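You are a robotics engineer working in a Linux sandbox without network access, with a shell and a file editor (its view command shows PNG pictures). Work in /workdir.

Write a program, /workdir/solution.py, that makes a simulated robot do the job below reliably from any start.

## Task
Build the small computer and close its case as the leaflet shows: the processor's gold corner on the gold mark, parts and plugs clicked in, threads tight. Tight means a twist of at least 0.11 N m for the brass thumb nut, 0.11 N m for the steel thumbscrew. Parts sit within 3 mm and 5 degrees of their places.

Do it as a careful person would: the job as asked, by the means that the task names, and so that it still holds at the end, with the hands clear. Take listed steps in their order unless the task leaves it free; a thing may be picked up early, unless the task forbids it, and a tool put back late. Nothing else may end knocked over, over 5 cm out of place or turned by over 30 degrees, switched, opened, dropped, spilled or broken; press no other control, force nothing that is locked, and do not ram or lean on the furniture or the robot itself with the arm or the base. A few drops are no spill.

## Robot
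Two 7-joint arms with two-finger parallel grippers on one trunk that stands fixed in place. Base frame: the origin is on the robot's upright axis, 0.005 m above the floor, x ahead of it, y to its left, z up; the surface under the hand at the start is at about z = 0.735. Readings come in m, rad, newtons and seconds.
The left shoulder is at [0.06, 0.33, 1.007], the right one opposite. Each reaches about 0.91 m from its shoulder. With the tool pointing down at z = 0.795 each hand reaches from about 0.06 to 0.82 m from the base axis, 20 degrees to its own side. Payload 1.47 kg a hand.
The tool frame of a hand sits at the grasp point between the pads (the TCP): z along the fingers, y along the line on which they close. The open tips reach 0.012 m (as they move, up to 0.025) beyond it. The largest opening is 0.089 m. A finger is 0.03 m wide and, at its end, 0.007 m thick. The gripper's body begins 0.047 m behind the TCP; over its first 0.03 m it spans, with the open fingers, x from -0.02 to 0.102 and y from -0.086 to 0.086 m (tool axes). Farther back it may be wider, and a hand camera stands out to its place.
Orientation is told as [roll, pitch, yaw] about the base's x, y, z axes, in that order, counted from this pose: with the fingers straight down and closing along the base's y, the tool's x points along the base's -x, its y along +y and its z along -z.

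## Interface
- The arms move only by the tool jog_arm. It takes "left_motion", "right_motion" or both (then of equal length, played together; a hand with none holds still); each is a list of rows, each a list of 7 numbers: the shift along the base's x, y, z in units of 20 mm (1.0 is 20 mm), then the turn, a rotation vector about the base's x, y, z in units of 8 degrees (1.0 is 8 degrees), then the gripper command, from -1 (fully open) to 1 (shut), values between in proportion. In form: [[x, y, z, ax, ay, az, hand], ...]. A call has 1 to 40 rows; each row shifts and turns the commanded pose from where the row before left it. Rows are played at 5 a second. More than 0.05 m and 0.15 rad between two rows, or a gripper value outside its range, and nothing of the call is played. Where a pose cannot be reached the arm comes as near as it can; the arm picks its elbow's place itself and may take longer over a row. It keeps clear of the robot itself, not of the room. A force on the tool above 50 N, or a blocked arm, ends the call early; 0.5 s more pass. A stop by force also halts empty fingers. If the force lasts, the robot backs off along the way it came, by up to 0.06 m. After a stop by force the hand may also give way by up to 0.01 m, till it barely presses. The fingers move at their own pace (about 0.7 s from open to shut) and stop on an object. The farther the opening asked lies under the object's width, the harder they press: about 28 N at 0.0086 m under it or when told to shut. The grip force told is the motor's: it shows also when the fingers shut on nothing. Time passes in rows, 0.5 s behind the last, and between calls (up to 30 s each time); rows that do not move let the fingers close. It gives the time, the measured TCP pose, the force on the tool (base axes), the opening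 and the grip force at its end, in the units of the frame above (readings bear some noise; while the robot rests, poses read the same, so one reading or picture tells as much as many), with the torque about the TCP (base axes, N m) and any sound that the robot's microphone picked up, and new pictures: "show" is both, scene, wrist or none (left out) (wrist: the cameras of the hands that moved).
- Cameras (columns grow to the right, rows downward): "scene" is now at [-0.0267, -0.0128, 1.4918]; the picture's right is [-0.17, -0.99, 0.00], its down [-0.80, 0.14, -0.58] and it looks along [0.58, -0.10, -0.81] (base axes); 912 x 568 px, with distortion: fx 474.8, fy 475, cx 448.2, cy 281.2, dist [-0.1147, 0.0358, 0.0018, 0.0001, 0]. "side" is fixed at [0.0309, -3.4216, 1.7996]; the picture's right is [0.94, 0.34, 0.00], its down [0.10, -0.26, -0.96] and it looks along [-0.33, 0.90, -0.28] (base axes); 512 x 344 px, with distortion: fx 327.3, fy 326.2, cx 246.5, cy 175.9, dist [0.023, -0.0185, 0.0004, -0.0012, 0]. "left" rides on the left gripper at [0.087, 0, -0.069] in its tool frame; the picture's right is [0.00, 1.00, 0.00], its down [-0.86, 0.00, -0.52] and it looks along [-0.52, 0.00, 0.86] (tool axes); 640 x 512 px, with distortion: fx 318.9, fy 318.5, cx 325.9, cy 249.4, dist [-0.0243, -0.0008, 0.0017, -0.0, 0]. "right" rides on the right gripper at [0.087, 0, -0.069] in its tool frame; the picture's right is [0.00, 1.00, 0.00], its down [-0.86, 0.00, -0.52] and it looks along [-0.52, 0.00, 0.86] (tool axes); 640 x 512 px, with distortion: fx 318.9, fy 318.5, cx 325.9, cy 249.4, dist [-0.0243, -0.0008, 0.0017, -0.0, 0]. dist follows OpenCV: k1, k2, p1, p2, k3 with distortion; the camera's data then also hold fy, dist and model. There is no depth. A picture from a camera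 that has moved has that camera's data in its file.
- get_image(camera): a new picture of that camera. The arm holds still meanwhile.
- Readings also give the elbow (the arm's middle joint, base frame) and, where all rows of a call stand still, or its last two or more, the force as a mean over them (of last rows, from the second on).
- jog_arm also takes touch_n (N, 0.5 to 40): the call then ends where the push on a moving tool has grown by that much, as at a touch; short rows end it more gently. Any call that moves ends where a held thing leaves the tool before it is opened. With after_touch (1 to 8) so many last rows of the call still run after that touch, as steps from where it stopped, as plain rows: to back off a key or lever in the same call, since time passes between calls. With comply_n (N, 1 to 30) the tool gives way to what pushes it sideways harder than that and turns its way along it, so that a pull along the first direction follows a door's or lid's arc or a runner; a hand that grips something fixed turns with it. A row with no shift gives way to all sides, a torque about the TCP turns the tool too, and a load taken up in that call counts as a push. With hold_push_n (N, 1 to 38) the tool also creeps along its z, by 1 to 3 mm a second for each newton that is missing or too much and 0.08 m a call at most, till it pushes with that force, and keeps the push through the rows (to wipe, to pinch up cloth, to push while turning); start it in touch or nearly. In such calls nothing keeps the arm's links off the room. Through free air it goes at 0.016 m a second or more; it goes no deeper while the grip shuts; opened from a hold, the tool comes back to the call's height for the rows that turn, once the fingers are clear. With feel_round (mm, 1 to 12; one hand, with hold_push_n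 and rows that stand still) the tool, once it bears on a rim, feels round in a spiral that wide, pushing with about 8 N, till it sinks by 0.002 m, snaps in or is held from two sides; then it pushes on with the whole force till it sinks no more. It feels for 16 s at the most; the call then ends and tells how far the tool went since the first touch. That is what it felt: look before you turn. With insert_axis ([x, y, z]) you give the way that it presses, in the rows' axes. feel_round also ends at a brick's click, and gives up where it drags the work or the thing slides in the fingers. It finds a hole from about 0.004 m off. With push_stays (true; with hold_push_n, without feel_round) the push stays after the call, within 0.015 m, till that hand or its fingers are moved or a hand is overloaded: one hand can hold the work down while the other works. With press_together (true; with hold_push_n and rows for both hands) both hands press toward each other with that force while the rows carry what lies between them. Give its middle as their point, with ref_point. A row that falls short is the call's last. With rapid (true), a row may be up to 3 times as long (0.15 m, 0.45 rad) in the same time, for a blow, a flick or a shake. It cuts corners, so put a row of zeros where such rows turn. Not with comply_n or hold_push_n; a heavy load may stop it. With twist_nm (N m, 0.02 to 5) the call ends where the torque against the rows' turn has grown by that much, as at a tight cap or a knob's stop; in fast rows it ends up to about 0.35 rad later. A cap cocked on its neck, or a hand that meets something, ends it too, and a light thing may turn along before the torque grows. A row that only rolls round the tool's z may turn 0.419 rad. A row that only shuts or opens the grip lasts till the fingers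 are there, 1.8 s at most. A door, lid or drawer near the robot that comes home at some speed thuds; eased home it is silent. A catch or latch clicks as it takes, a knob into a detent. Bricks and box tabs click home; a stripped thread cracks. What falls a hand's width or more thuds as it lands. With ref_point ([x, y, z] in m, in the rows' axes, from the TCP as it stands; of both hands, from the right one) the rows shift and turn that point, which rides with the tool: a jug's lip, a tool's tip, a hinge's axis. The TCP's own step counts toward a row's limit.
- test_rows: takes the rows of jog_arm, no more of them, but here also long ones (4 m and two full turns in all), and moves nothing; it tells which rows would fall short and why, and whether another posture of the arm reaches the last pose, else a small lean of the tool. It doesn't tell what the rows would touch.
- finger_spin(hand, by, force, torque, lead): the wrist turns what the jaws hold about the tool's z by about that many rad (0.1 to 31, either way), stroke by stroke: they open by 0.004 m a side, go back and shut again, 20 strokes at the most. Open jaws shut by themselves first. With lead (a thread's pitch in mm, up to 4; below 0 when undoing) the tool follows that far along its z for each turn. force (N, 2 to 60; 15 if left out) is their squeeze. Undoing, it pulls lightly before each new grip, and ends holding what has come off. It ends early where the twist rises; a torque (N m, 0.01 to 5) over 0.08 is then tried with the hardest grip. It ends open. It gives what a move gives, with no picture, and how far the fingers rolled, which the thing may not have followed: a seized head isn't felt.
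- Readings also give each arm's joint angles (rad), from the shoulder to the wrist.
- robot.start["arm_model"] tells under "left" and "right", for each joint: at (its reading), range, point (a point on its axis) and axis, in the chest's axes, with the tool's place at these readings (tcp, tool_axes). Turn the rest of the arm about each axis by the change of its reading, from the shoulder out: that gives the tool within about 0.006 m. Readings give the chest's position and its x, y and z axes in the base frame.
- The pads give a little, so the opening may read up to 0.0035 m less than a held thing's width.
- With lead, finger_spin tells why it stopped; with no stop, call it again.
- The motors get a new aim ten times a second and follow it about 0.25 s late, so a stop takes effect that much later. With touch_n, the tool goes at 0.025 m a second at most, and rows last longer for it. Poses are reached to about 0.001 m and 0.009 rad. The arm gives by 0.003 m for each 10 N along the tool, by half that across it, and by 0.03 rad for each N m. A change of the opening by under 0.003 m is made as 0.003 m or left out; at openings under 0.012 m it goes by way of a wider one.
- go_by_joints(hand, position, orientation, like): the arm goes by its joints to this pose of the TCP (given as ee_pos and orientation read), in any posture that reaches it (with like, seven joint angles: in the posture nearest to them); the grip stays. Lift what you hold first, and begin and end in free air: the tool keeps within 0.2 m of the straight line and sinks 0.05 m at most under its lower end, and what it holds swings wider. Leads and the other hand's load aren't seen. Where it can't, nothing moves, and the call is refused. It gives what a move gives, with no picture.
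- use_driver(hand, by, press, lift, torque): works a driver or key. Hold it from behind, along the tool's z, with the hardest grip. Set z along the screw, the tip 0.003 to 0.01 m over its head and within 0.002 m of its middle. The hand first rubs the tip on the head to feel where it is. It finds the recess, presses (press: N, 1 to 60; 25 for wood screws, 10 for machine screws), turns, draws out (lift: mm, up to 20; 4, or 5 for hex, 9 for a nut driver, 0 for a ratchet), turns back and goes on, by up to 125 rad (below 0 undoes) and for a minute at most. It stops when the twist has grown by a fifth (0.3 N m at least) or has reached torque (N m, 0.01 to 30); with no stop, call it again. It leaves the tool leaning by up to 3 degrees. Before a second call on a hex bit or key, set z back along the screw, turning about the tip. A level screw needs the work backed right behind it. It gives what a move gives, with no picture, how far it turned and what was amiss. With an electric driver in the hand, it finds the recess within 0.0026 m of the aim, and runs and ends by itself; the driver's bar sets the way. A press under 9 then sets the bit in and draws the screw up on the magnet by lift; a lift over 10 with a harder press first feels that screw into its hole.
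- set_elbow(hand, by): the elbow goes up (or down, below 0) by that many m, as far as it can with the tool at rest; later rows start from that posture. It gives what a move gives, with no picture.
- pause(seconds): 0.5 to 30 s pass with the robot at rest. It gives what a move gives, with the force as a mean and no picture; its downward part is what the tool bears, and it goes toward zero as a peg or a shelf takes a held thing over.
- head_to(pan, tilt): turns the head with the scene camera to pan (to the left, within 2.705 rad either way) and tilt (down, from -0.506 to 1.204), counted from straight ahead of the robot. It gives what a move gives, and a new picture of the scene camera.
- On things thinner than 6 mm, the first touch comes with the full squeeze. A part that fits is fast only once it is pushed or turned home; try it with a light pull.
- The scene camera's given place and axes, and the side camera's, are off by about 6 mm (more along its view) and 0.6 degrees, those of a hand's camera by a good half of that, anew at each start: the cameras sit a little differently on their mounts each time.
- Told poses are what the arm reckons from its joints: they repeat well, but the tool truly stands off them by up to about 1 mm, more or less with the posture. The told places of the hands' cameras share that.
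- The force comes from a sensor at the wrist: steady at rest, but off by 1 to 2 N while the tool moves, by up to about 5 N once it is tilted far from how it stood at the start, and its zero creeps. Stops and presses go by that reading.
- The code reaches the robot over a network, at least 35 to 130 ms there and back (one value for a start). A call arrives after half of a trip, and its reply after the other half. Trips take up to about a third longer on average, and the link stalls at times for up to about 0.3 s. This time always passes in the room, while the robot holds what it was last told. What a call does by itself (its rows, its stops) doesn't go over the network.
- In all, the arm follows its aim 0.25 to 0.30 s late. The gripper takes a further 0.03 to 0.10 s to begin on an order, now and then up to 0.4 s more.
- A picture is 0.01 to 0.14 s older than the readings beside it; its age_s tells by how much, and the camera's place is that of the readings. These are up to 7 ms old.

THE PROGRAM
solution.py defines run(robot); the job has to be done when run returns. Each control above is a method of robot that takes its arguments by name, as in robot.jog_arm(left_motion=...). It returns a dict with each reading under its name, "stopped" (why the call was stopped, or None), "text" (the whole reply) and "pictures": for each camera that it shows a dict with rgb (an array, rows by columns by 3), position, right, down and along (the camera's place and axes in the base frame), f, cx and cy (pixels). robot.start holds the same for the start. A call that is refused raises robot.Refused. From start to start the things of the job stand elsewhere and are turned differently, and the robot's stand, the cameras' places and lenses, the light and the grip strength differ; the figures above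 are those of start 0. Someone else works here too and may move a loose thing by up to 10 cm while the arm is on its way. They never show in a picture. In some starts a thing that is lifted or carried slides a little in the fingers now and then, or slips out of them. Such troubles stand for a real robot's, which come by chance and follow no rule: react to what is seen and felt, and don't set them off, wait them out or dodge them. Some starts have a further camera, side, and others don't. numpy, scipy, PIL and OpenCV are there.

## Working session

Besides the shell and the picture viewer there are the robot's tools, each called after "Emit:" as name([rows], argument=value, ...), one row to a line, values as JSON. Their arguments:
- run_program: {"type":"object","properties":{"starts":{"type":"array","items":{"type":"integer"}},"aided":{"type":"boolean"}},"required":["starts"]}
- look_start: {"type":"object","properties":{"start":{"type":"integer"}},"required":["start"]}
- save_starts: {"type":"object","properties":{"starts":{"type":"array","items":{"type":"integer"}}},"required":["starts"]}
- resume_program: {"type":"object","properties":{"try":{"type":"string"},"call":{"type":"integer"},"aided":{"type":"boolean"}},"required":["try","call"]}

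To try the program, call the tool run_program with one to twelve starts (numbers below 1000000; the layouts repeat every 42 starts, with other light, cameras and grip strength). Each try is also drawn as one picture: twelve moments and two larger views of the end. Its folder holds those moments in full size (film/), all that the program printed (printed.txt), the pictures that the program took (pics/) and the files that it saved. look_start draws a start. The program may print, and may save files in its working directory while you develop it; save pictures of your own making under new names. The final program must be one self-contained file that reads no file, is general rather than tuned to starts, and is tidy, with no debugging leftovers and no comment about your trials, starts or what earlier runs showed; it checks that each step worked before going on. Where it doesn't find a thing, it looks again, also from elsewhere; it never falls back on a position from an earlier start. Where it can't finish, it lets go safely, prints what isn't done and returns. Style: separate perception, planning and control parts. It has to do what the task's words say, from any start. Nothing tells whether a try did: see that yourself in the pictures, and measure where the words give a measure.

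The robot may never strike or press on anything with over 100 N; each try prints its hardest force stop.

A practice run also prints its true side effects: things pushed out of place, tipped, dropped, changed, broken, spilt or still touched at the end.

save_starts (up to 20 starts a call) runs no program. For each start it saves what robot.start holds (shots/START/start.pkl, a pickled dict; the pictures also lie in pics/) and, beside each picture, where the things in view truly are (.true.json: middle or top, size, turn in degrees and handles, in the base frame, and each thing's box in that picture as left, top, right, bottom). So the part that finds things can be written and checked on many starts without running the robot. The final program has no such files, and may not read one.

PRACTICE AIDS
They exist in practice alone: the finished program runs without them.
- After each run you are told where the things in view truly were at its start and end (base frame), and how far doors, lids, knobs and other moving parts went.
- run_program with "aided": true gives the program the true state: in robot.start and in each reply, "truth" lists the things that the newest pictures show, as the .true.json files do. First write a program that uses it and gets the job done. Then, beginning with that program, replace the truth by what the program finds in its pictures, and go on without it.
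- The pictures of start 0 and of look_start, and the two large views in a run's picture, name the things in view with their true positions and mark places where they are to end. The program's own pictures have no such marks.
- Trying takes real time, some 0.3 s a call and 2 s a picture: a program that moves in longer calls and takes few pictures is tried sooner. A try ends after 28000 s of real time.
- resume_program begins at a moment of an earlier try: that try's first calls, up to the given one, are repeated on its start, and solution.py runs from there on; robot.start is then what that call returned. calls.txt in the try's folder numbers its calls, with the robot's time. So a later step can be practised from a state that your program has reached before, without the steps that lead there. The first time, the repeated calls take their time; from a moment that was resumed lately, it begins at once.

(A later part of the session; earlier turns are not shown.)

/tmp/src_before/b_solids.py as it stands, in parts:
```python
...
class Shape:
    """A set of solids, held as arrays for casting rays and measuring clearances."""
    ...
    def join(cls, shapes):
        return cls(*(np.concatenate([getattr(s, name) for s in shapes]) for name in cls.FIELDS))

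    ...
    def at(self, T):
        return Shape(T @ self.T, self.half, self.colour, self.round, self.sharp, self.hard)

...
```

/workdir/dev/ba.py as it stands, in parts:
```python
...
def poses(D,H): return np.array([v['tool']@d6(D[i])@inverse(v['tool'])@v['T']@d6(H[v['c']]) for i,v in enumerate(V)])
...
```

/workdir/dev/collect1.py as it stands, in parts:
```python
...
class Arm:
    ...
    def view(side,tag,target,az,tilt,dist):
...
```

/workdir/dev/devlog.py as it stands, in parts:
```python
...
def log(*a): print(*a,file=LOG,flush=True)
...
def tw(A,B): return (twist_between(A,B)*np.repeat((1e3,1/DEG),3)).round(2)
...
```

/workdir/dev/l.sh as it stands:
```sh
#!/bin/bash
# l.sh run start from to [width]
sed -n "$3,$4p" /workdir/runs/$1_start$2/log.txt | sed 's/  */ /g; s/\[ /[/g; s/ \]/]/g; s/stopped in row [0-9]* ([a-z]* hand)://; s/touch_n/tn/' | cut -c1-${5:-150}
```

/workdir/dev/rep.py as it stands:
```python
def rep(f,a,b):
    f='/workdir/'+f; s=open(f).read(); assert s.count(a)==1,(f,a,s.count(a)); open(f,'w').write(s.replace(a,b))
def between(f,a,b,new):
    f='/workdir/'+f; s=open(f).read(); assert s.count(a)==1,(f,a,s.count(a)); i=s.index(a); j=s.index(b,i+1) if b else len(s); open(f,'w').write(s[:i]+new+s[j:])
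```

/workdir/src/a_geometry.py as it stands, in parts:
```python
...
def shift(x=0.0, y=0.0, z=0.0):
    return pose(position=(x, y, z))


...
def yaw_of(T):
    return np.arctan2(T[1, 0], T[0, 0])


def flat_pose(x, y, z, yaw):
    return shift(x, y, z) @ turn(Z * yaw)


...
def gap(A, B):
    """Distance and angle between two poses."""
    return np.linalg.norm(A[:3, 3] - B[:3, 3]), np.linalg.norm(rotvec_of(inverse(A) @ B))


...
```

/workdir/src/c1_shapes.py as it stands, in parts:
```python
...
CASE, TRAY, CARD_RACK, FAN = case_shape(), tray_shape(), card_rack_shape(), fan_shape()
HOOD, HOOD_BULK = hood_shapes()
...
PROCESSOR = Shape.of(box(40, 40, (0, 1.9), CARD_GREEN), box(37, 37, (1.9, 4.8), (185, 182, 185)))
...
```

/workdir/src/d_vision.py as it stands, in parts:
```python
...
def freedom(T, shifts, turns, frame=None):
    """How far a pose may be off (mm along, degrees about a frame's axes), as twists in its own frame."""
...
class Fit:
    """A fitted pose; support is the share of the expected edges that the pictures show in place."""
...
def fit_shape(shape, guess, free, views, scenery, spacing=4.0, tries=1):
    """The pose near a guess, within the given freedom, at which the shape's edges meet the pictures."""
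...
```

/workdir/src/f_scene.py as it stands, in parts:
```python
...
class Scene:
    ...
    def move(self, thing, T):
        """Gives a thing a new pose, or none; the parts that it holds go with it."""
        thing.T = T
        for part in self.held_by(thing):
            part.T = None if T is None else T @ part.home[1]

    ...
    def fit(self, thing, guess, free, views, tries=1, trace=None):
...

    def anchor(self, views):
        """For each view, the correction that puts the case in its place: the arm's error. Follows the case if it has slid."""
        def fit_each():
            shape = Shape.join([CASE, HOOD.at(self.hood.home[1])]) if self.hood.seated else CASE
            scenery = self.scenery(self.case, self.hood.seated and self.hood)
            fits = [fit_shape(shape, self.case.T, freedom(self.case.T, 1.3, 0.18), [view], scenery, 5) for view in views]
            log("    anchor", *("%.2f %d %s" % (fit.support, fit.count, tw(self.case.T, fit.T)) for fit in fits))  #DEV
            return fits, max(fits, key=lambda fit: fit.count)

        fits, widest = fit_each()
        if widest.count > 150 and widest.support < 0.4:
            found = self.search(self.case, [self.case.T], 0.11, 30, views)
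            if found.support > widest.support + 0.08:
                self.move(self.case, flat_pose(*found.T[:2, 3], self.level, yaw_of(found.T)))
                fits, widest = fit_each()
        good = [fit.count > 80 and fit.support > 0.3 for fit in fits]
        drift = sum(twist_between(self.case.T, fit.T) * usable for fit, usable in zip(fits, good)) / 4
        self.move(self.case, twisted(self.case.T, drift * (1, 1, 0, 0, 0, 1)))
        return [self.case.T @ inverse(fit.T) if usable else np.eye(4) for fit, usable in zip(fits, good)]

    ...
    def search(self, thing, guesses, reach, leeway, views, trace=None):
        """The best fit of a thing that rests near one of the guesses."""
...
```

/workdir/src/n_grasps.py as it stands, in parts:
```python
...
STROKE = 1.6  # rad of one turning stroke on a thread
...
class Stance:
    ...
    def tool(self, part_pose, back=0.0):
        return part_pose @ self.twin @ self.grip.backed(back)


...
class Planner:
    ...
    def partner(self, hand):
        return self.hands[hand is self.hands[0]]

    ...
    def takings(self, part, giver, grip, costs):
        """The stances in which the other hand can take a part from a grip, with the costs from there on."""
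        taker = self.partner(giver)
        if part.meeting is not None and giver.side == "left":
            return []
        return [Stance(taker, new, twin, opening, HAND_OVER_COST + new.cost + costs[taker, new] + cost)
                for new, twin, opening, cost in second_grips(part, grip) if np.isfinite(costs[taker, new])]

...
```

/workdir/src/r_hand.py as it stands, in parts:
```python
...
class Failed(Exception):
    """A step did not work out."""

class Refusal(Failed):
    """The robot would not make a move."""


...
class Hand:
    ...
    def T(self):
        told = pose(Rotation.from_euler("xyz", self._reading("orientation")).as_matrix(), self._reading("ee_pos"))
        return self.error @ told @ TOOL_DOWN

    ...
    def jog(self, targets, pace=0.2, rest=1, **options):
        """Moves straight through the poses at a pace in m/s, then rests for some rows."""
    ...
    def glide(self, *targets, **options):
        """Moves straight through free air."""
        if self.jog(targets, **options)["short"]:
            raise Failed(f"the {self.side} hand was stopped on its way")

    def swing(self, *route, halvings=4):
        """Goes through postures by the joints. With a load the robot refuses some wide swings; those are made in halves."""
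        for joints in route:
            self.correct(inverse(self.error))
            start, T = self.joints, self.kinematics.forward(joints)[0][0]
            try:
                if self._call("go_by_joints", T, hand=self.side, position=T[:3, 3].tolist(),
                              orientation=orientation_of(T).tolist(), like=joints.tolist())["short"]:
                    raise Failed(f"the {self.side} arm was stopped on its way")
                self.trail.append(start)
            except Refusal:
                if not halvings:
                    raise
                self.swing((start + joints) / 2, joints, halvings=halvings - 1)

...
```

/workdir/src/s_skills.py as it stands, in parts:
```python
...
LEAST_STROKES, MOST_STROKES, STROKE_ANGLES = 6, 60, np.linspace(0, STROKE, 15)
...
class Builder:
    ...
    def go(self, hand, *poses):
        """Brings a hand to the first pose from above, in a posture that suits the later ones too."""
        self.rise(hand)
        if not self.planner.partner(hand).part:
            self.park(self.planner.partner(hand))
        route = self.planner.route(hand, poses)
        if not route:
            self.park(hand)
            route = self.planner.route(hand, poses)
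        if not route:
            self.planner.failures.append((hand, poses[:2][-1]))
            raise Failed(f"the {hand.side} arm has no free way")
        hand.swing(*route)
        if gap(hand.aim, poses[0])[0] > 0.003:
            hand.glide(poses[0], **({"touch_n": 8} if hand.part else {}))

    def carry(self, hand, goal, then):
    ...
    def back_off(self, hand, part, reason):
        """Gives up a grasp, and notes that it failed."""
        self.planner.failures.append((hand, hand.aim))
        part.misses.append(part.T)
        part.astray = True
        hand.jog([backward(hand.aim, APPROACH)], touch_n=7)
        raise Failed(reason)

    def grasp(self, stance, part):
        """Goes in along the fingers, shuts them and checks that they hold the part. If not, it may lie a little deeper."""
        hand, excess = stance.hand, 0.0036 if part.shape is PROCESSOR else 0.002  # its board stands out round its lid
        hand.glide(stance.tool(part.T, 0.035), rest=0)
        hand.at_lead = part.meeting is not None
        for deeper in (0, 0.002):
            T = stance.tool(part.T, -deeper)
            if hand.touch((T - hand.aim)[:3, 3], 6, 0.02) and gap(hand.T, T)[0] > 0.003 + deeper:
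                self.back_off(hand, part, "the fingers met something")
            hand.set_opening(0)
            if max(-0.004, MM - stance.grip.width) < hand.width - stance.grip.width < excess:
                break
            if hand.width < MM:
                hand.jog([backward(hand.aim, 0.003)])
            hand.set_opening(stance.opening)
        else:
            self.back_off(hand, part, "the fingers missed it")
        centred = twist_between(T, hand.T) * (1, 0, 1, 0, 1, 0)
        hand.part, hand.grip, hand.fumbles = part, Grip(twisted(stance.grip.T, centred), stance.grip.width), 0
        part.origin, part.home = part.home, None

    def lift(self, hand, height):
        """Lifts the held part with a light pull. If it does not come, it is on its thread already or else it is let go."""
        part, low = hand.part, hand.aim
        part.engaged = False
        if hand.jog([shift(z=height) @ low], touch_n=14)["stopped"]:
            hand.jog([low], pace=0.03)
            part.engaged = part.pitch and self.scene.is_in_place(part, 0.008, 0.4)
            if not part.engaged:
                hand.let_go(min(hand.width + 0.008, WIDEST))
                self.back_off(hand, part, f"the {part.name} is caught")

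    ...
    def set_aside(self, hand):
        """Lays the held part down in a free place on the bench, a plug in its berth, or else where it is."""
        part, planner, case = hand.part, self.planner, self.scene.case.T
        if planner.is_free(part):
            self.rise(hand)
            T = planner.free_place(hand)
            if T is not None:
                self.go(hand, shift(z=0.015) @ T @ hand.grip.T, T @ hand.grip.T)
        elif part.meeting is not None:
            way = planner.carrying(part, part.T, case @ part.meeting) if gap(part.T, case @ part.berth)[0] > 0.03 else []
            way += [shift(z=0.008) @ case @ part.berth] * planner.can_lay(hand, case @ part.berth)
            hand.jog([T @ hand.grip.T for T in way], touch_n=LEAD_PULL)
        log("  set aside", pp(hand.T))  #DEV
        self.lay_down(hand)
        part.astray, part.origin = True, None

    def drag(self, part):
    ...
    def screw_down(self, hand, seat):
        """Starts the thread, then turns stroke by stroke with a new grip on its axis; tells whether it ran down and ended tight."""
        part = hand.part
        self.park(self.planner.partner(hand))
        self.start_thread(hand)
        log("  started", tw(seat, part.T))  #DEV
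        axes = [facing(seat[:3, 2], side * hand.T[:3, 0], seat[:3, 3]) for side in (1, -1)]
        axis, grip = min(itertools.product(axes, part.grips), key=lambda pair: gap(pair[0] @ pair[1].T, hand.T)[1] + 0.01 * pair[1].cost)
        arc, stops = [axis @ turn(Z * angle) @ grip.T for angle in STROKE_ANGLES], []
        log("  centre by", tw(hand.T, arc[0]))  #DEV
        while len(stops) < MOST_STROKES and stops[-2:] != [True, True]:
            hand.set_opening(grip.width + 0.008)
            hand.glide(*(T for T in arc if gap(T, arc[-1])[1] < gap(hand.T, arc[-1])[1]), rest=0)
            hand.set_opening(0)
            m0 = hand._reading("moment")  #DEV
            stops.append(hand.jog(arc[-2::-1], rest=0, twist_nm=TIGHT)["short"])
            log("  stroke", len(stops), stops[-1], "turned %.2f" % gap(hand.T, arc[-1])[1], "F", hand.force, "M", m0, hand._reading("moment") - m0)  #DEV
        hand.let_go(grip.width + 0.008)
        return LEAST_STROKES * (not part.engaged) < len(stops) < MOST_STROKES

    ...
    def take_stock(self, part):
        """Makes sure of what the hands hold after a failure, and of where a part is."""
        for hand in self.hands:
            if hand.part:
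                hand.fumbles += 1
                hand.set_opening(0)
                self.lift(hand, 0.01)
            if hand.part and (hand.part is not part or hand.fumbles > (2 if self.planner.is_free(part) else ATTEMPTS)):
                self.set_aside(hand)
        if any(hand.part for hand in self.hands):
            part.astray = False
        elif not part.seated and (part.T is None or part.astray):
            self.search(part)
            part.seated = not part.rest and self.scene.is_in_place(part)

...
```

```bash
cd /workdir && grep -n "PLUG" src/c1_shapes.py src/c2_parts.py | cut -c1-260; sed -n 136,150p src/c2_parts.py; python3 - <<'E'
import glob,re
for run in ('025','027','031','032','033'):
    for d in sorted(glob.glob(f'runs/{run}_start*')):
        L=open(d+'/log.txt').read().split('\n'); part=None; out=[]; on=0
        for i,l in enumerate(L):
            if l.startswith('PART'): part=l[5:].split(' cpu')[0]
            if part=='power plug':
                m=re.search(r' L jog .* w ([\d.]+)',l)
                if m and 3<float(m.group(1))<16 and (not out or out[-1]!=m.group(1)): out.append(m.group(1))
        if out: print(d[5:],' '.join(out[:7]))
E
```

```text
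src/c1_shapes.py:114:POWER_PLUG = Shape.of(box(50, 9.2, (0, 7.2), BLACK), box(52, 10.6, (7.2, 29.3), DARK), rod(0, 0, (29.3, 37), 6.8, DARK))
src/c1_shapes.py:115:DATA_PLUG = Shape.of(box(14, 4.9, (0, 7.2), BLACK), box(15.7, 7.6, (7.2, 29.3), RED), rod(0, 0, (29.3, 34.5), 6, RED))
src/c2_parts.py:144:    plugs = [plug("data plug", DATA_PLUG, (-60, -50), (6.5, -159, 49.3), (-54, -115, 67), (12, 0, 1),
src/c2_parts.py:147:             plug("power plug", POWER_PLUG, (22.2, -48.6), (57, -159, 50.7), (20, -115, 62), (2, 0, 7),
                  spare_grips=pinch((-30, 0, 30), X, Y, 1.6, 0.5), standoff=10 * MM,
                  presses=pinch((-2, 0, 64.3), -Z, X, 0), home=("card holder", shift_mm(0, place, 4.5)))
             for name, shape, y, place in (("sound card", SOUND_CARD, 111, -60), ("network card", NETWORK_CARD, 151, -14))]
    fan = Part("case fan", FAN, ((0, -90), upright), seat=shift_mm(99.7, 28, 50), depth=24 * MM, rest=1.5 * MM, standoff=8 * MM,
               grips=[grip for x, z, lean in ((-13, 45, 5), (-11, 43, 17), (-9, 42, 30))
                      for grip in pinch((x, 0, z), -bearing(180, lean), Y, 60, lean / 60)],
               spare_grips=[Grip(way @ grip.T, grip.width) for way in FAN_TURNS for grip in pinch((-2, 0, 24), -X, Y, 60)],
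               presses=pinch((-4, 0, 60), -Z, Y, 0) + pinch((-3, 0, 61), -bearing(180, 10), X, 0))
    plugs = [plug("data plug", DATA_PLUG, (-60, -50), (6.5, -159, 49.3), (-54, -115, 67), (12, 0, 1),
                  grips=top_pinch((-10, 0, 19), Y, 8.3, -0.7 * X),
                  spare_grips=pinch((0, 2.2, 0), Y, X, 15.7) + pinch((0, -0.8, 2), Y, X, 15.7, 4)),
             plug("power plug", POWER_PLUG, (22.2, -48.6), (57, -159, 50.7), (20, -115, 62), (2, 0, 7),
                  grips=top_pinch((-4, 0, 14.5), Y, 10.6, -0.7 * X)[:2] + top_pinch((-4, 0, 17), Y, 10.6, -0.7 * X)[2:],
                  spare_grips=pinch((31, 3.3, 14.6), Y, Z, 29.3) + pinch((33, 1.8, 14.6), unit(Y + 0.14 * X), Z, 29.3, 2.5))]
    disks = [Part(f"{name} disk", DISK, ((0, 90),), seat=shift_mm(x, y, 11.8), depth=36.2 * MM, rest=1.5 * MM, twins=turns(2),
025_start66 10.8 11.2 10.8 11.2 10.8
025_start67 11.1 10.7 11.1 10.7 11.1 10.7
025_start68 11.1 10.7
025_start69 11.2 10.8 11.2 10.8 11.2 10.8 11.2
025_start71 11.6 11.2 10.9
025_start72 10.9 11.2 10.9 11.2
025_start73 10.9 11.2 10.9 11.2
025_start85 11.2 10.9 11.2 10.9 11.2 10.9 11.2
025_start86 11.0 10.6 11.0 10.6 11.0
025_start87 11.2 10.8 11.2 10.8
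027_start88 11.2 10.9 11.2 10.9 11.2 10.9 11.2
027_start89 11.2 10.8 11.2 10.8 11.2 10.8 11.2
027_start90 11.2 10.8
027_start91 11.2 10.8
027_start92 11.2 10.9 11.2 10.9 11.2
027_start93 11.1 10.7 11.1 10.7 11.1
027_start94 10.8
027_start95 11.3 10.7 11.3 10.7 11.3
027_start96 11.3 10.9 11.3 10.9
027_start97 11.2 10.9 11.2 10.9 11.2 10.9 11.2
027_start98 11.2 10.8 11.2 10.8 11.2
027_start99 11.2 10.9 11.2 10.9
031_start100 11.2 10.9 11.2 10.9 11.2 10.9
031_start101 10.8 11.2 10.8
031_start102 11.1 10.7 11.1 10.7 11.1
031_start103 10.9 11.2 10.9 11.2 10.9 11.2 10.9
031_start104 11.2 10.8 11.2 10.8 11.2
031_start106 11.2 10.8 11.2 10.8 11.2
031_start107 11.2 10.9 11.2 10.9 11.2 10.9 11.2
031_start108 11.2 10.8 11.2 10.8
031_start109 11.2 10.8
031_start110 11.2 10.8 11.2 10.8 11.2
031_start111 11.2 10.9 11.2 10.9 11.2 10.9 11.2
032_start100 11.2 10.9 11.2 10.9
032_start105 11.1 10.7 11.1 10.7 11.1 10.7 11.1
032_start107 10.9 11.2 10.9
032_start108 11.2 10.8 11.2 10.8 11.2 10.8 11.2
032_start110 10.8 6.4 14.8 14.4
032_start69 11.2 10.8 11.2 10.8
032_start86 11.0 10.6 11.0 10.6 11.0 10.6 11.0
032_start88 11.2 10.9 11.2 10.9 11.2 10.9 11.2
032_start95 11.3 10.7 11.3 10.7 11.3 10.7 11.3
032_start98 11.2 10.8 11.2 10.8
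033_start112 10.9 11.2 10.9 11.2 10.9 11.2
033_start114 11.2 10.9 11.2 10.9 11.2 10.9 11.2
033_start115 10.9
033_start126 11.2 10.9 11.2 10.9
033_start127 11.2 10.8 11.2 10.8
033_start128 10.8 11.2 10.8
033_start129 11.1 10.8 11.1 10.8
033_start130 11.2 10.8 11.2 10.8 11.2 10.8
033_start131 11.2 10.9 11.2 10.9 11.2 10.9 11.2
033_start132 13.1 12.8 12.5 11.2 10.9 11.2
033_start133 10.9 11.2
```

```bash
cd /workdir && grep -n "PART.*screw\|started\|FAILED\|RESULT.*screw\|FELT.*screw" runs/033_start130/log.txt | tail -20 | cut -c1-140; dev/l.sh 033 130 1605 1672 150 | grep -v "swept\|spots\|^$\|exception\|go_ "
```

```text
248:  started [ -0.15  -0.74   4.7   -0.49  -0.33 -91.8 ]
427:  started [ -0.47  -0.67   4.86  -0.41  -0.01 -91.71]
1395:PART left thumbscrew cpu 208
1448:  FELT left thumbscrew [ 0.51  0.41  4.15  0.3  -0.46 -0.08]
1454:  started [  0.84   0.71   4.04   0.41  -0.33 -91.76]
1581:  RESULT left thumbscrew [ 0.27  0.56  0.54  0.09 -0.06 -0.  ]
1582:PART right thumbscrew cpu 224
1634:  FELT right thumbscrew [ 0.43 -0.51  3.93 -0.26 -0.13 -0.01]
1640:  started [  0.95  -0.79   3.76  -0.53  -0.66 -91.49]
1667:  RESULT right thumbscrew [ 1.63 -0.36  4.85  1.81 -2.02 -0.  ]
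1668:FAILED <run_path>.Failed: the right thumbscrew is not fast in its seat
1669:PART right thumbscrew cpu 245
1710:  FELT right thumbscrew [  1.43  -0.1    2.91   0.37   0.9  -29.64]
1715:  started [   0.48   -0.5     2.6     0.      0.55 -121.67]
1817:  RESULT right thumbscrew [ 1.82 -1.39 -2.89 -1.77 -0.27 -0.  ]
 #1265 t=2313.1 L jog p [438.3 237.7 971.3] err [-0. -0. 0.4] F [-0.9 -1.2 1.2] w 35.5 
 follow right thumbscrew near 0.60 far 0.63 c 0.85 n 246 moved [-0.28 0.39 0.22 -0.07 0.31 -1.17]
 follow right thumbscrew near 0.79 far 0.82 c 0.90 n 61 moved [-0.05 -0.09 -0.24 0.26 0.16 -0.]
 #1268 t=2314.3 L jog p [437. 237. 971.4] err [0.3 -0.4 0.6] F [-0.9 -1.3 1.2] w 35.5 
 #1269 t=2317.0 L jog {'tn': 6} p [437.5 213.4 945.5] err [-0. 0.6 -0.4] F [-1.1 -0.9 1.4] w 35.5 
 #1270 t=2318.2 L jog p [437.5 213.5 945.7] err [-0. 0.7 -0.2] F [-1.2 -1.1 1.9] w 18.1 
 #1271 t=2320.0 R jog p [454.5 167.7 929.1] err [-0. -0.4 0.6] F [1.3 1.1 0.] w 16.0 
 #1272 t=2321.4 R jog p [453.9 90.4 1006.4] err [-0.4 -0.2 -0.1] F [0.8 1. 0.3] w 16.0 
 seat cost 1.13 open 35.9 [656. -36.5 901.9 -180. -26. -16.5]
 #1277 t=2332.4 L jog {'tn': 8} p [656.1 -36.7 918.] err [0.1 -0.2 -0.2] F [1. -0.6 0.9] w 18.1 
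 #1278 t=2333.5 R jog p [400.1 -429.9 1129.9] err [0.1 0.1 -0.1] F [1.5 0.7 0.3] w 0.0 
 watch 
 anchor 0.68 386 [-0.01 -0.02 0.68 -0.08 -0.21 0.11] 0.59 532 [0.33 0.59 0.55 0.02 -0.2 0.01]
 follow right thumbscrew near 0.53 far 0.58 c 0.57 n 170 moved [0.35 -0.19 -0.35 0.13 0.71 0.07]
 over seat [1.15 0.3 15.75 0.36 -0.36 0.]
 #1282 t=2337.9 L jog p [655.8 -36.8 912.] err [-0.1 -0.3 0.1] F [0.9 -0.7 1.] w 18.1 
 #1283 t=2340.0 L jog {'tn': 3} p [656.3 -37. 905.6] err [0.3 -0.6 7.1] F [0.8 -1.1 1.6] w 17.7  TOUCH 
 down? [0.54 -0.35 4.03 0.2 -0.08 -0.07]
 #1284 t=2346.0 L jog p [656.2 -36.8 905.5] err [1.2 -0.8 3.3] F [4. -3.3 4.8] w 17.7 
 wiggled 0.6 [0.43 -0.45 3.93 -0.16 -0.13 -0.07] [0.07 0.05 0.03]
 #1285 t=2347.2 L jog p [656.3 -36.8 905.6] err [0.1 -0. 0.1] F [1.7 -3.1 1.5] w 17.7 
 #1286 t=2353.3 L jog p [656.3 -36.8 905.5] err [1.3 -0.8 3.3] F [3.6 -3.6 4.8] w 17.7 
 wiggled 1.2 [0.48 -0.41 3.93 -0.16 -0.08 0.04] [-0.03 0.06 0.04]
 #1287 t=2354.5 L jog p [656.2 -36.8 905.5] err [-0.1 0. 0.] F [1.4 -3.3 1.6] w 17.7 
 FELT right thumbscrew [0.43 -0.51 3.93 -0.26 -0.13 -0.01]
 #1289 t=2360.5 L jog p [662.5 -33.8 905.2] err [1.3 -0.5 2.7] F [2.8 -4.6 3.4] w 17.7 
 #1290 t=2361.7 L jog p [662.7 -33.7 905.2] err [0.2 0.1 -0.] F [-1.3 -3.5 0.6] w 17.7 
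 #1291 t=2363.0 L jog {'tn': 4} p [662.7 -33.8 905.2] err [0.2 -0. -8.] F [-1.8 -1.9 0.7] w 17.7  TOUCH 
 #1292 t=2364.1 L jog p [662.5 -33.7 905.2] err [0. 0.1 0.] F [2.2 -4.5 0.2] w 17.7 
 started [0.95 -0.79 3.76 -0.53 -0.66 -91.49]
 centre by [-1.69 0.75 3.17 0.07 -0.07 -0.]
 #1293 t=2365.5 L jog p [662.5 -33.7 905.] err [-0. 0.1 -0.2] F [-1.2 -0.9 0.5] w 26.4 
 #1294 t=2369.3 L jog p [655.4 -35.9 902.] err [-0.7 0.4 0.3] F [0.8 -0.9 1.] w 26.4 
 #1295 t=2370.3 L jog p [655.2 -36.5 901.9] err [-0.9 -0.2 0.2] F [0.6 -2.5 1.1] w 18.1 
 #1296 t=2374.6 L jog {'twist_nm': 0.16} p [662.9 -32.7 901.8] err [1.1 0.7 0.2] F [-0.8 -2.2 0.9] w 18.1  the torque grew by the amount asked 
 stroke 1 True turned 1.60 F [-0.8 -2.2 0.9] M [0.09 0.17 0.04] [0.04 -0.31 0.04]
 #1297 t=2375.6 L jog p [662.9 -32.6 901.7] err [-0. 0.1 -0.1] F [-1.1 -0.9 0.5] w 26.8 
 #1298 t=2379.1 L jog p [656. -35.3 902.] err [-0.1 1. 0.3] F [1. -0.1 1.2] w 26.8 
 #1299 t=2380.1 L jog p [655.5 -36.7 902.6] err [-0.6 -0.4 0.9] F [0.3 -1.6 1.3] w 17.7 
 #1300 t=2383.9 L jog {'twist_nm': 0.16} p [662.4 -32.9 902.2] err [0.6 0.5 0.6] F [2.6 -3. 1.7] w 17.7 
 stroke 2 False turned 1.60 F [2.6 -3. 1.7] M [0.1 0.16 0.05] [-0.02 -0.31 0.04]
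 #1301 t=2385.3 L jog p [662.5 -32.9 902.1] err [0.7 0.5 0.5] F [-1.1 -1. 0.6] w 26.4 
 #1302 t=2389.0 L jog p [655.7 -36.4 901.4] err [-0.4 -0.1 -0.3] F [0.8 -0.8 0.9] w 26.4 
 #1303 t=2390.5 L jog p [655.6 -37. 902.7] err [-0.5 -0.7 1.] F [0.8 -2.3 1.8] w 18.1 
 #1304 t=2395.2 L jog {'twist_nm': 0.16} p [662.5 -33.1 902.4] err [0.7 0.3 0.8] F [-0.8 -2.1 1.3] w 18.1  the torque grew by the amount asked 
 stroke 3 True turned 1.60 F [-0.8 -2.1 1.3] M [0.09 0.18 0.04] [0.02 -0.37 0.04]
 #1305 t=2396.2 L jog p [662.5 -33. 902.3] err [-0. 0.1 -0.1] F [-1.2 -0.9 0.4] w 26.8 
 #1306 t=2399.8 L jog p [656.8 -36.5 901.9] err [0.7 -0.2 0.3] F [0.8 -0.7 1.1] w 26.8 
 #1307 t=2401.1 L jog p [656.3 -37. 902.2] err [0.2 -0.7 0.5] F [0.8 -1.6 1.2] w 17.7 
 #1308 t=2405.8 L jog {'twist_nm': 0.16} p [662.3 -33.7 902.2] err [0.5 -0.3 0.6] F [-0.4 -1.7 0.5] w 17.7  the torque grew by the amount asked 
 stroke 4 True turned 1.60 F [-0.4 -1.7 0.5] M [0.08 0.18 0.05] [0.03 -0.36 0.01]
 #1309 t=2406.8 L jog p [662.3 -33.7 902.1] err [-0. 0. -0.1] F [-1.2 -1.2 0.4] w 26.4 
 #1310 t=2407.6 L jog p [662.3 -33.8 902.1] err [-0. -0.1 -0.1] F [-1.2 -1.2 0.5] w 29.6 
 #1311 t=2409.4 L jog p [662.3 -33.5 942.2] err [-0. 0.2 0.] F [-1.2 -1.1 0.5] w 29.6 
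 anchor 0.75 394 [-0.79 0.31 1.1 0.04 0. 0.05]
 follow right thumbscrew near 0.58 far 0.67 c 0.70 n 76 moved [0.99 -1.03 4.83 1.16 -2.45 -0.]
 RESULT right thumbscrew [1.63 -0.36 4.85 1.81 -2.02 -0.]
FAILED <run_path>.Failed: the right thumbscrew is not fast in its seat
PART right thumbscrew cpu 245
```

```bash
cd /workdir && python3 - <<'E'
import glob,re,collections
import numpy as np
last=[];n=[];false=[]
for run in ('022','025','027','031','033'):
    for d in sorted(glob.glob(f'runs/{run}_start*')):
        L=open(d+'/log.txt').read().split('\n'); S=[]
        for i,l in enumerate(L):
            if l.startswith('PART'): part=l[5:].split(' cpu')[0]
            m=re.match(r'  stroke (\d+) (\w+) turned ([\d.]+)',l)
            if m: S.append((m.group(2)=='True',float(m.group(3))))
            if 'RESULT' in l and S:
                last.append(S[-1][1]); n.append(len(S))
                if any(s for s,t in S[:-2]) or S[-1][1]>0.9 or not 21<=len(S)<=27: print(d[5:],i,part,len(S),[(k+1,t) for k,(s,t) in enumerate(S) if s])
                S=[]
print(len(last),np.percentile(last,[0,5,50,95,99,100]),sorted(collections.Counter(n).items()))
E
grep stroke runs/033_start130/log.txt | tail -22 | sed 's/  */ /g' | cut -c1-110
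```

```text
 stroke 2 False turned 1.60 F [ 2.6 -3. 1.7] M [0.1 0.16 0.05] [-0.02 -0.31 0.04]
 stroke 3 True turned 1.60 F [-0.8 -2.1 1.3] M [0.09 0.18 0.04] [ 0.02 -0.37 0.04]
 stroke 4 True turned 1.60 F [-0.4 -1.7 0.5] M [0.08 0.18 0.05] [ 0.03 -0.36 0.01]
 stroke 1 False turned 1.60 F [-0.6 -2.7 0.9] M [-0.26 0.18 0. ] [ 0.03 -0.01 0.03]
 stroke 2 False turned 1.61 F [ 2. -3.8 1.1] M [-0.26 0.23 0. ] [ 0.05 -0.04 0.02]
 stroke 3 False turned 1.60 F [ 1.7 -2.9 0.5] M [-0.25 0.18 0.01] [0.03 0.02 0.01]
 stroke 4 False turned 1.60 F [-0.1 -3.5 1.6] M [-0.27 0.15 0.01] [-0.09 0.06 0.02]
 stroke 5 False turned 1.60 F [-1.2 -4.5 1.4] M [-0.24 0.17 0. ] [0.04 0.04 0.03]
 stroke 6 False turned 1.61 F [ 1.7 -3.5 0.9] M [-0.22 0.21 0.02] [-0.01 0.02 0.01]
 stroke 7 False turned 1.60 F [ 2. -3.1 0.2] M [-0.26 0.22 0.03] [ 0.06 -0.04 -0.01]
 stroke 8 False turned 1.60 F [ 2.1 -3.5 0.5] M [-0.22 0.2 0.01] [-0.01 0.07 0.01]
 stroke 9 False turned 1.60 F [ 2.5 -3. 0.1] M [-0.25 0.18 0. ] [0.07 0.03 0.02]
 stroke 10 False turned 1.60 F [-0.8 -2.7 0.4] M [-0.24 0.19 0.02] [0.06 0.02 0.01]
 stroke 11 False turned 1.60 F [ 0.7 -3.6 0.6] M [-0.24 0.22 0.01] [ 0.06 -0.03 0.02]
 stroke 12 False turned 1.60 F [ 1.8 -2.6 0.4] M [-0.17 0.16 0.01] [-0.16 0.06 0.02]
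 stroke 13 False turned 1.60 F [ 0.2 -2.7 0.3] M [-0.2 0.18 0.01] [ 0.07 -0.05 0.02]
 stroke 14 False turned 1.60 F [-0.2 -3.3 0.9] M [-0.18 0.14 0.01] [-0.01 0.07 0.01]
 stroke 15 False turned 1.60 F [ 1.5 -3.4 0.4] M [-0.25 0.22 0.02] [ 0.09 -0.03 0.01]
 stroke 16 False turned 1.61 F [-0.5 -3.6 0.9] M [-0.19 0.16 0.01] [ 0.03 -0.01 0.01]
 stroke 17 False turned 1.60 F [ 2.2 -3.1 0.4] M [-0.2 0.17 0.01] [-0.17 0.1 0.01]
 stroke 18 True turned 1.04 F [1.3 0.3 0.7] M [-0.21 0.22 0.01] [-0.13 0.01 -0.09]
 stroke 19 True turned 0.23 F [1.9 0.6 0.3] M [-0.14 0.24 -0.01] [-0.11 -0.03 -0.01]Traceback (most recent call last):
  File "<stdin>", line 6, in <module>
FileNotFoundError: [Errno 2] No such file or directory: 'runs/022_start42/log.txt'
```

```bash
cd /workdir && cat > dev/strokes.py <<'E'
import glob,re,collections,sys
import numpy as np
last=[];n=[]
for run in sys.argv[1:]:
    for f in sorted(glob.glob(f'runs/{run}_start*/log.txt')):
        L=open(f).read().split('\n'); S=[]
        for i,l in enumerate(L):
            if l.startswith('PART'): part=l[5:].split(' cpu')[0]
            m=re.match(r'  stroke (\d+) (\w+) turned ([\d.]+)',l)
            if m: S.append((m.group(2)=='True',float(m.group(3))))
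            if 'RESULT' in l and S:
                last.append(S[-1][1]); n.append(len(S))
                if any(s for s,t in S[:-2]) or S[-1][1]>0.9 or not 21<=len(S)<=27: print(f[5:-8],i,part,len(S),[(k+1,t) for k,(s,t) in enumerate(S) if s])
                S=[]
print(len(last),np.percentile(last,[0,5,50,95,99,100]),sorted(collections.Counter(n).items()))
E
python3 dev/strokes.py 018 025 027 031 033
```

```text
018_start30 2074 right thumbscrew 60 []
033_start130 1666 right thumbscrew 4 [(1, 1.6), (3, 1.6), (4, 1.6)]
033_start130 1816 right thumbscrew 19 [(18, 1.04), (19, 0.23)]
208 [0.01   0.02   0.12   0.3365 0.5044 1.6   ] [(4, 1), (19, 1), (23, 1), (24, 200), (25, 4), (60, 1)]
```

```bash
cd /workdir && tar czf backups/src_0640.tgz src && python3 - <<'E'
exec(open('/workdir/dev/rep.py').read())
S='src/s_skills.py'; H='src/r_hand.py'; F='src/f_scene.py'; G='src/n_grasps.py'
rep(H,'''class Refusal(Failed):
    """The robot would not make a move."""
''','''class Blocked(Failed):
    """A hand did not get through."""


class Refusal(Blocked):
    """The robot would not make a move."""
''')
rep(H,'raise Failed(f"the {self.side} hand was stopped on its way")','raise Blocked(f"the {self.side} hand was stopped on its way")')
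rep(H,'raise Failed(f"the {self.side} arm was stopped on its way")','raise Blocked(f"the {self.side} arm was stopped on its way")')
rep(S,'''        if not route:
            self.planner.failures.append((hand, poses[:2][-1]))
            raise Failed(f"the {hand.side} arm has no free way")
        hand.swing(*route)
        if gap(hand.aim, poses[0])[0] > 0.003:
            hand.glide(poses[0], **({"touch_n": 8} if hand.part else {}))
''','''        try:
            if not route:
                raise Blocked(f"the {hand.side} arm has no free way")
            hand.swing(*route)
            if gap(hand.aim, poses[0])[0] > 0.003:
                hand.glide(poses[0], touch_n=8)
        except Blocked:
            self.planner.failures.append((hand, poses[:2][-1]))
            raise
''')
rep(S,'''        hand.glide(stance.tool(part.T, 0.035), rest=0)
        hand.at_lead''','''        if hand.jog([stance.tool(part.T, 0.035)], rest=0, touch_n=8)["short"]:
            self.back_off(hand, part, "the hand did not get to it")
        hand.at_lead''')
rep(S,'''        if hand.jog([shift(z=height) @ low], touch_n=14)["stopped"]:''','''        if hand.jog([shift(z=height) @ low], touch_n=14)["stopped"] or (hand.aim - hand.T)[2, 3] > 0.007:''')
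rep(S,'''        part.astray, part.origin = True, None
''','''        part.astray, part.origin = True, part.origin if part.engaged else None
''')
rep(S,'''(hand.part is not part or hand.fumbles >''','''(hand.part is not part or part.engaged or hand.fumbles >''')
rep(S,'''        while len(stops) < MOST_STROKES and stops[-2:] != [True, True]:''','''        while len(stops) < MOST_STROKES and (stops[-2:] != [True, True] or gap(hand.T, arc[-1])[1] > STROKE / 2):''')
rep(S,'''        hand, excess = stance.hand, 0.0036 if part.shape is PROCESSOR else 0.002  # its board stands out round its lid
''','''        hand, excess = stance.hand, 0.002
        if part.shape is PROCESSOR or self.planner.partner(hand).part:  # a board stands out round the lid; a held part cannot give way
            excess = 0.0036
''')
rep(G,'''        if part.meeting is not None and giver.side == "left":''','''        if part.engaged or part.meeting is not None and giver.side == "left":''')
between(F,'    def anchor(self, views):','        good = [fit.count > 80','''    def follow_case(self, views):
        """The fit of the case in each view. If the widest view hardly shows it in its place, it is first looked for round that."""
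        def fit_each():
            shape = Shape.join([CASE, HOOD.at(self.hood.home[1])]) if self.hood.seated else CASE
            scenery = self.scenery(self.case, self.hood.seated and self.hood)
            fits = [fit_shape(shape, self.case.T, freedom(self.case.T, 1.3, 0.18), [view], scenery, 5) for view in views]
            log("    anchor", *("%.2f %d %s" % (fit.support, fit.count, tw(self.case.T, fit.T)) for fit in fits))  #DEV
            return fits

        fits = fit_each()
        widest = max(fits, key=lambda fit: fit.count, default=Fit(None))
        if widest.count > 150 and widest.support < 0.4:
            found = self.search(self.case, [self.case.T], 0.11, 30, views)
            if found.support > widest.support + 0.08:
                self.move(self.case, flat_pose(*found.T[:2, 3], self.level, yaw_of(found.T)))
                return fit_each()
        return fits

    def anchor(self, views):
        """For each view, the correction that puts the case in its place: the arm's error."""
        fits = self.follow_case(views)
''')
E
sed -n '/def follow_case/,/def follow(/p' src/f_scene.py; grep -n "class Fit" -A16 src/d_vision.py; cat src/ee_trace.py
```

```text
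    def follow_case(self, views):
        """The fit of the case in each view. If the widest view hardly shows it in its place, it is first looked for round that."""
        def fit_each():
            shape = Shape.join([CASE, HOOD.at(self.hood.home[1])]) if self.hood.seated else CASE
            scenery = self.scenery(self.case, self.hood.seated and self.hood)
            fits = [fit_shape(shape, self.case.T, freedom(self.case.T, 1.3, 0.18), [view], scenery, 5) for view in views]
            log("    anchor", *("%.2f %d %s" % (fit.support, fit.count, tw(self.case.T, fit.T)) for fit in fits))  #DEV
            return fits

        fits = fit_each()
        widest = max(fits, key=lambda fit: fit.count, default=Fit(None))
        if widest.count > 150 and widest.support < 0.4:
            found = self.search(self.case, [self.case.T], 0.11, 30, views)
            if found.support > widest.support + 0.08:
                self.move(self.case, flat_pose(*found.T[:2, 3], self.level, yaw_of(found.T)))
                return fit_each()
        return fits

    def anchor(self, views):
        """For each view, the correction that puts the case in its place: the arm's error."""
        fits = self.follow_case(views)
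        good = [fit.count > 80 and fit.support > 0.3 for fit in fits]
        drift = sum(twist_between(self.case.T, fit.T) * usable for fit, usable in zip(fits, good)) / 4
        self.move(self.case, twisted(self.case.T, drift * (1, 1, 0, 0, 0, 1)))
        return [self.case.T @ inverse(fit.T) if usable else np.eye(4) for fit, usable in zip(fits, good)]

    def follow(self, thing, views, shifts, turns, frame=None, further=4):
136:class Fit:
137-    """A fitted pose; support is the share of the expected edges that the pictures show in place."""
138-    T: np.ndarray
139-    support: float = 0.0
140-    count: int = 0
141-    covariance: np.ndarray = None
142-    colour: float = 0.0
143-    presence: float = 0.0
144-    doubts: int = 0
145-
146-    @property
147-    def merit(self):
148-        return self.support * (0.3 + self.colour) * (1 + 0.7 * self.presence) * min(1, self.count / 80) * 0.85 ** self.doubts
149-
150-
151-def search_edges(edges, T, free, tries):
152-    """The offsets (in units of the freedom, up to two) at which the edges best meet the pictures."""
def changes(view, earlier, level, alike):
    """How clearly (0 to 1) each pixel differs from an earlier view from the same station; mere shade counts only as far as `alike`."""
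    points = view.eye * (1, 1, 0) + [(x, y, level) for x in (-0.15, 0.15) for y in (-0.2, 0.2)]
    warp = cv2.findHomography(earlier.project(points), view.project(points))[0]
    old = cv2.warpPerspective(earlier.rgb, warp, view.rgb.shape[1::-1], borderMode=cv2.BORDER_REPLICATE)
    new, old = (np.log(cv2.GaussianBlur(rgb.astype(np.float32), (0, 0), 0.8) + 30) for rgb in (view.rgb, old))
    old += np.median(new - old, (0, 1))
    apart = cv2.medianBlur(new - np.clip(new, cv2.erode(old, None), cv2.dilate(old, None)), 3)
    shade = apart @ LUMA
    return 1 - np.exp(-np.sum((apart - shade[..., None]) ** 2, 2) / 0.06 ** 2 - (0.2 + alike) * (shade / 0.18) ** 2)


class Trace:
    """For each cell of the space over the bench: how much the changes in the views speak for (1) or against (-1) a lost part there."""
    CELL, LAYERS = 0.003, 55

    def __init__(self, part, former, pairs, bench, scenery):
        self.part, self.points = part, part.shape.inner_points(60)[0]
        corners = bench.corners()
        self.origin = np.r_[corners.min(0)[:2], corners[:, 2].max()]
        tops = np.zeros(self.cells(corners).max(0)[:2], np.float32)
        for cells in sorted(self.cells(scenery.corners()).reshape(-1, 8, 3), key=lambda cells: cells[:, 2].max()):
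            cv2.fillConvexPoly(tops, cv2.convexHull(cells[:, 1::-1].astype(np.int32)), float(cells[:, 2].max()))
        self.ground = self.origin[2] + self.CELL * cv2.erode(tops, np.ones((5, 5)))
        middles = self.origin + self.CELL * (np.dstack([*np.indices(tops.shape), 0 * tops]) + 0.5)
        self.volume, count = np.zeros((*tops.shape, self.LAYERS), np.float32), np.zeros((*tops.shape, self.LAYERS), np.uint8)
        for view, old in pairs:
            alike = kinship(view.rgb, part.shape).clip(0, 1)
            changed = changes(view, old, self.origin[2], alike)
            present = np.where(silhouette(view, part.shape.at(former)), np.maximum(1 - changed, 0.6 * alike), changed)
            hidden = silhouette(view, Shape.join([view.blinds, old.blinds]))[::3, ::3]
            for layer in reversed(range(self.LAYERS)):
                pixels = view.project(middles + layer * self.CELL * Z)
                shown = np.nonzero(view.shows(pixels))
                columns, rows = pixels[shown].round().astype(int).T
                seen, solid = ~hidden[rows // 3, columns // 3], tops[shown] > layer
                self.volume[(*shown, layer)] += seen * (2 * present[rows, columns] - 1)
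                count[(*shown, layer)] += seen
                hidden[rows[solid] // 3, columns[solid] // 3] = True
        self.volume /= count + np.float32(0.5)

    def cells(self, points):
        return ((points - self.origin) / self.CELL).astype(int)

    def look_up(self, table, points):
        return table.flat[np.ravel_multi_index(np.moveaxis(self.cells(points), -1, 0)[:table.ndim], table.shape, "clip")]

    def presence(self, T, offset=0):
        """How well the part fills the trace at a pose and an offset from it; either may be an array of them."""
        return self.look_up(self.volume, apply(T, self.points) + offset).mean(-1)

    def spots(self):
        """The places on the bench over which the trace is strongest."""
        blur = 0.5 * np.median(self.part.bounds.half) / self.CELL
        strength = functools.reduce(np.maximum, (cv2.GaussianBlur(layer.T.clip(0, 1) ** 2, (0, 0), blur) for layer in self.volume.T))
        is_peak = (strength == ndimage.maximum_filter(strength, int(2.5 * self.part.size / self.CELL))) & (strength > 0.02 + 0.4 * strength.max())
        cells = np.argwhere(is_peak)[np.argsort(-strength[is_peak])[:3]]
        log("  trace", [(((self.origin[:2] + self.CELL * cell) * 1e3).astype(int).tolist(), round(float(strength[tuple(cell)]), 2)) for cell in cells])  #DEV
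        return [self.origin + self.CELL * np.r_[cell + 0.5, 0] for cell in cells]

    def placement(self, spot, attitude, play):
        """How well the part fills the trace near a spot, on or over the ground and within some play of an attitude, and its pose then."""
        random, corners = np.random.default_rng(0), self.part.shape[self.part.shape.hard].corners()
        spreads, best = np.r_[0.4 * self.part.size * np.ones(2), 0.02, play, play, np.pi], np.r_[spot[:2], np.zeros(4)][None]
        for share, count in ((1, 1000), (0.3, 400), (0.1, 200)):
            options = np.vstack([best, np.repeat(best, count // len(best), 0) + share * spreads * random.normal(size=(count, 6))])
            poses = np.tile(np.eye(4), (len(options), 1, 1))
            poses[:, :3, :3], poses[:, :2, 3] = Rotation.from_euler("xyz", options[:, 3:]).as_matrix(), options[:, :2]
            poses, hover = poses @ attitude, options[:, 2].clip(0, None)
            points = apply(poses, self.points)
            foot = np.max(self.look_up(self.ground, points) - points[..., 2], 1) + points[..., 2].min(1)
            poses[:, 2, 3] += foot + hover - apply(poses, corners)[..., 2].min(1)
            scores = self.presence(poses) - 2 * hover
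            best, spreads[5] = options[np.argsort(-scores)[:10]], 0.5
        T = poses[scores.argmax()]
        return scores.max() * np.linalg.det(np.cov(apply(T, self.points)[:, :2].T)) ** 0.25, T

    def flat_poses(self):
        """Poses in which the part may lie: on each of its faces at each spot."""
        return [self.placement(spot, T, 0)[1] for spot in self.spots for T in self.part.rests]

    def tipped_poses(self):
        """The likeliest poses among all that the part can take."""
        options = [self.placement(spot, T, 10 * DEG) for T in self.part.rests + self.part.leanings() for spot in self.spots]
        return [T for _, T in sorted(options, key=lambda option: -option[0])[:16]]
```

```bash
cd /workdir && cat dev/devlog.py | head -70; cat dev/keep.sh; ls runs/033_start131 | grep -v "^f_" | awk -F_ '{print $1}' | sort | uniq -c | head; ls runs/033_start131 | grep "^t_\|v_129\|v_120"
```

```text
import pickle, time, traceback, os, sys
cv2.setNumThreads(1)
LOG=open('log.txt','w')
np.set_printoptions(precision=2,suppress=True,linewidth=200,legacy='1.25')
def log(*a): print(*a,file=LOG,flush=True)
NCALL=[0]; TAG=['survey']
PLAIN=('time','stopped','text','pictures','short','truth','chest position','chest axes','head pan, tilt')
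def pp(T): return np.r_[T[:3,3]*1e3,Rotation.from_matrix(T[:3,:3]).as_euler('xyz',degrees=True)].round(1)
def tw(A,B): return (twist_between(A,B)*np.repeat((1e3,1/DEG),3)).round(2)
def log_call(hand,control,aim,arguments,reply):
    NCALL[0]+=1
    extra={k:v for k,v in reply.items() if k not in PLAIN and not k.startswith(('left_','right_','stopped','stops so')) and 'joints allow' not in k}
    opts={k:v for k,v in arguments.items() if k not in('hand','position','orientation','like','insert_axis') and 'motion' not in k}
    if 'like' in arguments and np.abs(hand.joints-arguments['like']).max()>0.12: extra['UNLIKE']=(hand.joints-arguments['like']).round(2).tolist()
    log('      #%d t=%.1f'%(NCALL[0],reply['time']),hand.side[0].upper(),control[:3],opts or '','p',(hand.T[:3,3]*1e3).round(1),'err',None if aim is None else ((hand.T-aim)[:3,3]*1e3).round(1),'F',hand.force.round(1),'w %.1f'%(hand.width*1e3),(reply['stopped'] or '').replace('the force on the tool changed by as much as was asked','TOUCH').split('; the commanded')[0],extra or '',*(['q',hand.joints] if 'like' in arguments else []))
def save_view(v,hand):
    NCALL[0]+=1; v.n=NCALL[0]
    pickle.dump(dict(touch=None,rgb=v.rgb,told=v.told,K=v.K,dist=v.dist,tool=hand.T,width=hand.width,side=hand.side,q=hand.joints,tag=TAG[0],blinds=[getattr(v.blinds,n) for n in Shape.FIELDS]),open('v_%03d_%s_%s.pkl'%(NCALL[0],hand.side,TAG[0]),'wb'))
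def note_fit(scene,part,fit,views):
    if views: pickle.dump(dict(part=part.name,guess=part.T,T=fit.T,views=[(v.n,v.T) for v in views],things=[t.T for t in scene.things]),open('f_%03d_%s%s.pkl'%(NCALL[0],TAG[0],'' if isinstance(part,Part) else '_holder'),'wb'))
def note_trace(B,part,pairs,views):
    pickle.dump(dict(part=part.name,former=B.overview.T,pairs=[(a.n,b.n) for a,b in pairs],views=[v.n for v in views],things=[(t.T,getattr(t,'home',None),getattr(t,'seated',0),t.misses) for t in B.scene.things]),open('t_%03d_%s.pkl'%(NCALL[0],TAG[0]),'wb'))
#!/bin/bash
# copies the surveys of a run into known/
for d in /workdir/runs/$1_start*; do n=${d##*start}; [ -f $d/known.pkl ] && cp $d/known.pkl /workdir/known/$n.pkl && cp $d/known_start.pkl /workdir/known/${n}_start.pkl; done
      1 cal.pkl
      1 calls.txt
      1 film
      1 film.png
      1 found.pkl
      1 known
      1 known.pkl
      1 log.txt
      1 pics
      1 printed.txt
t_1316_left-thumbscrew.pkl
t_1361_left-thumbscrew.pkl
t_1406_left-thumbscrew.pkl
t_1451_left-thumbscrew.pkl
t_1495_left-thumbscrew.pkl
t_1546_left-thumbscrew.pkl
t_1589_left-thumbscrew.pkl
t_1626_left-thumbscrew.pkl
t_1663_left-thumbscrew.pkl
t_1708_left-thumbscrew.pkl
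t_1752_left-thumbscrew.pkl
t_1799_left-thumbscrew.pkl
t_1849_left-thumbscrew.pkl
t_1894_left-thumbscrew.pkl
t_1941_left-thumbscrew.pkl
t_1976_left-thumbscrew.pkl
t_2013_left-thumbscrew.pkl
t_2057_left-thumbscrew.pkl
t_2102_left-thumbscrew.pkl
t_331_front-thumb-nut.pkl
t_635_right-memory-module.pkl
t_659_right-memory-module.pkl
v_1202_left_left-thumbscrew.pkl
v_1204_left_left-thumbscrew.pkl
v_1206_left_left-thumbscrew.pkl
v_1208_left_left-thumbscrew.pkl
v_1290_left_left-thumbscrew.pkl
v_1292_left_left-thumbscrew.pkl
v_1294_left_left-thumbscrew.pkl
v_1296_left_left-thumbscrew.pkl
v_1298_left_left-thumbscrew.pkl
v_129_left_rear-thumb-nut.pkl
```

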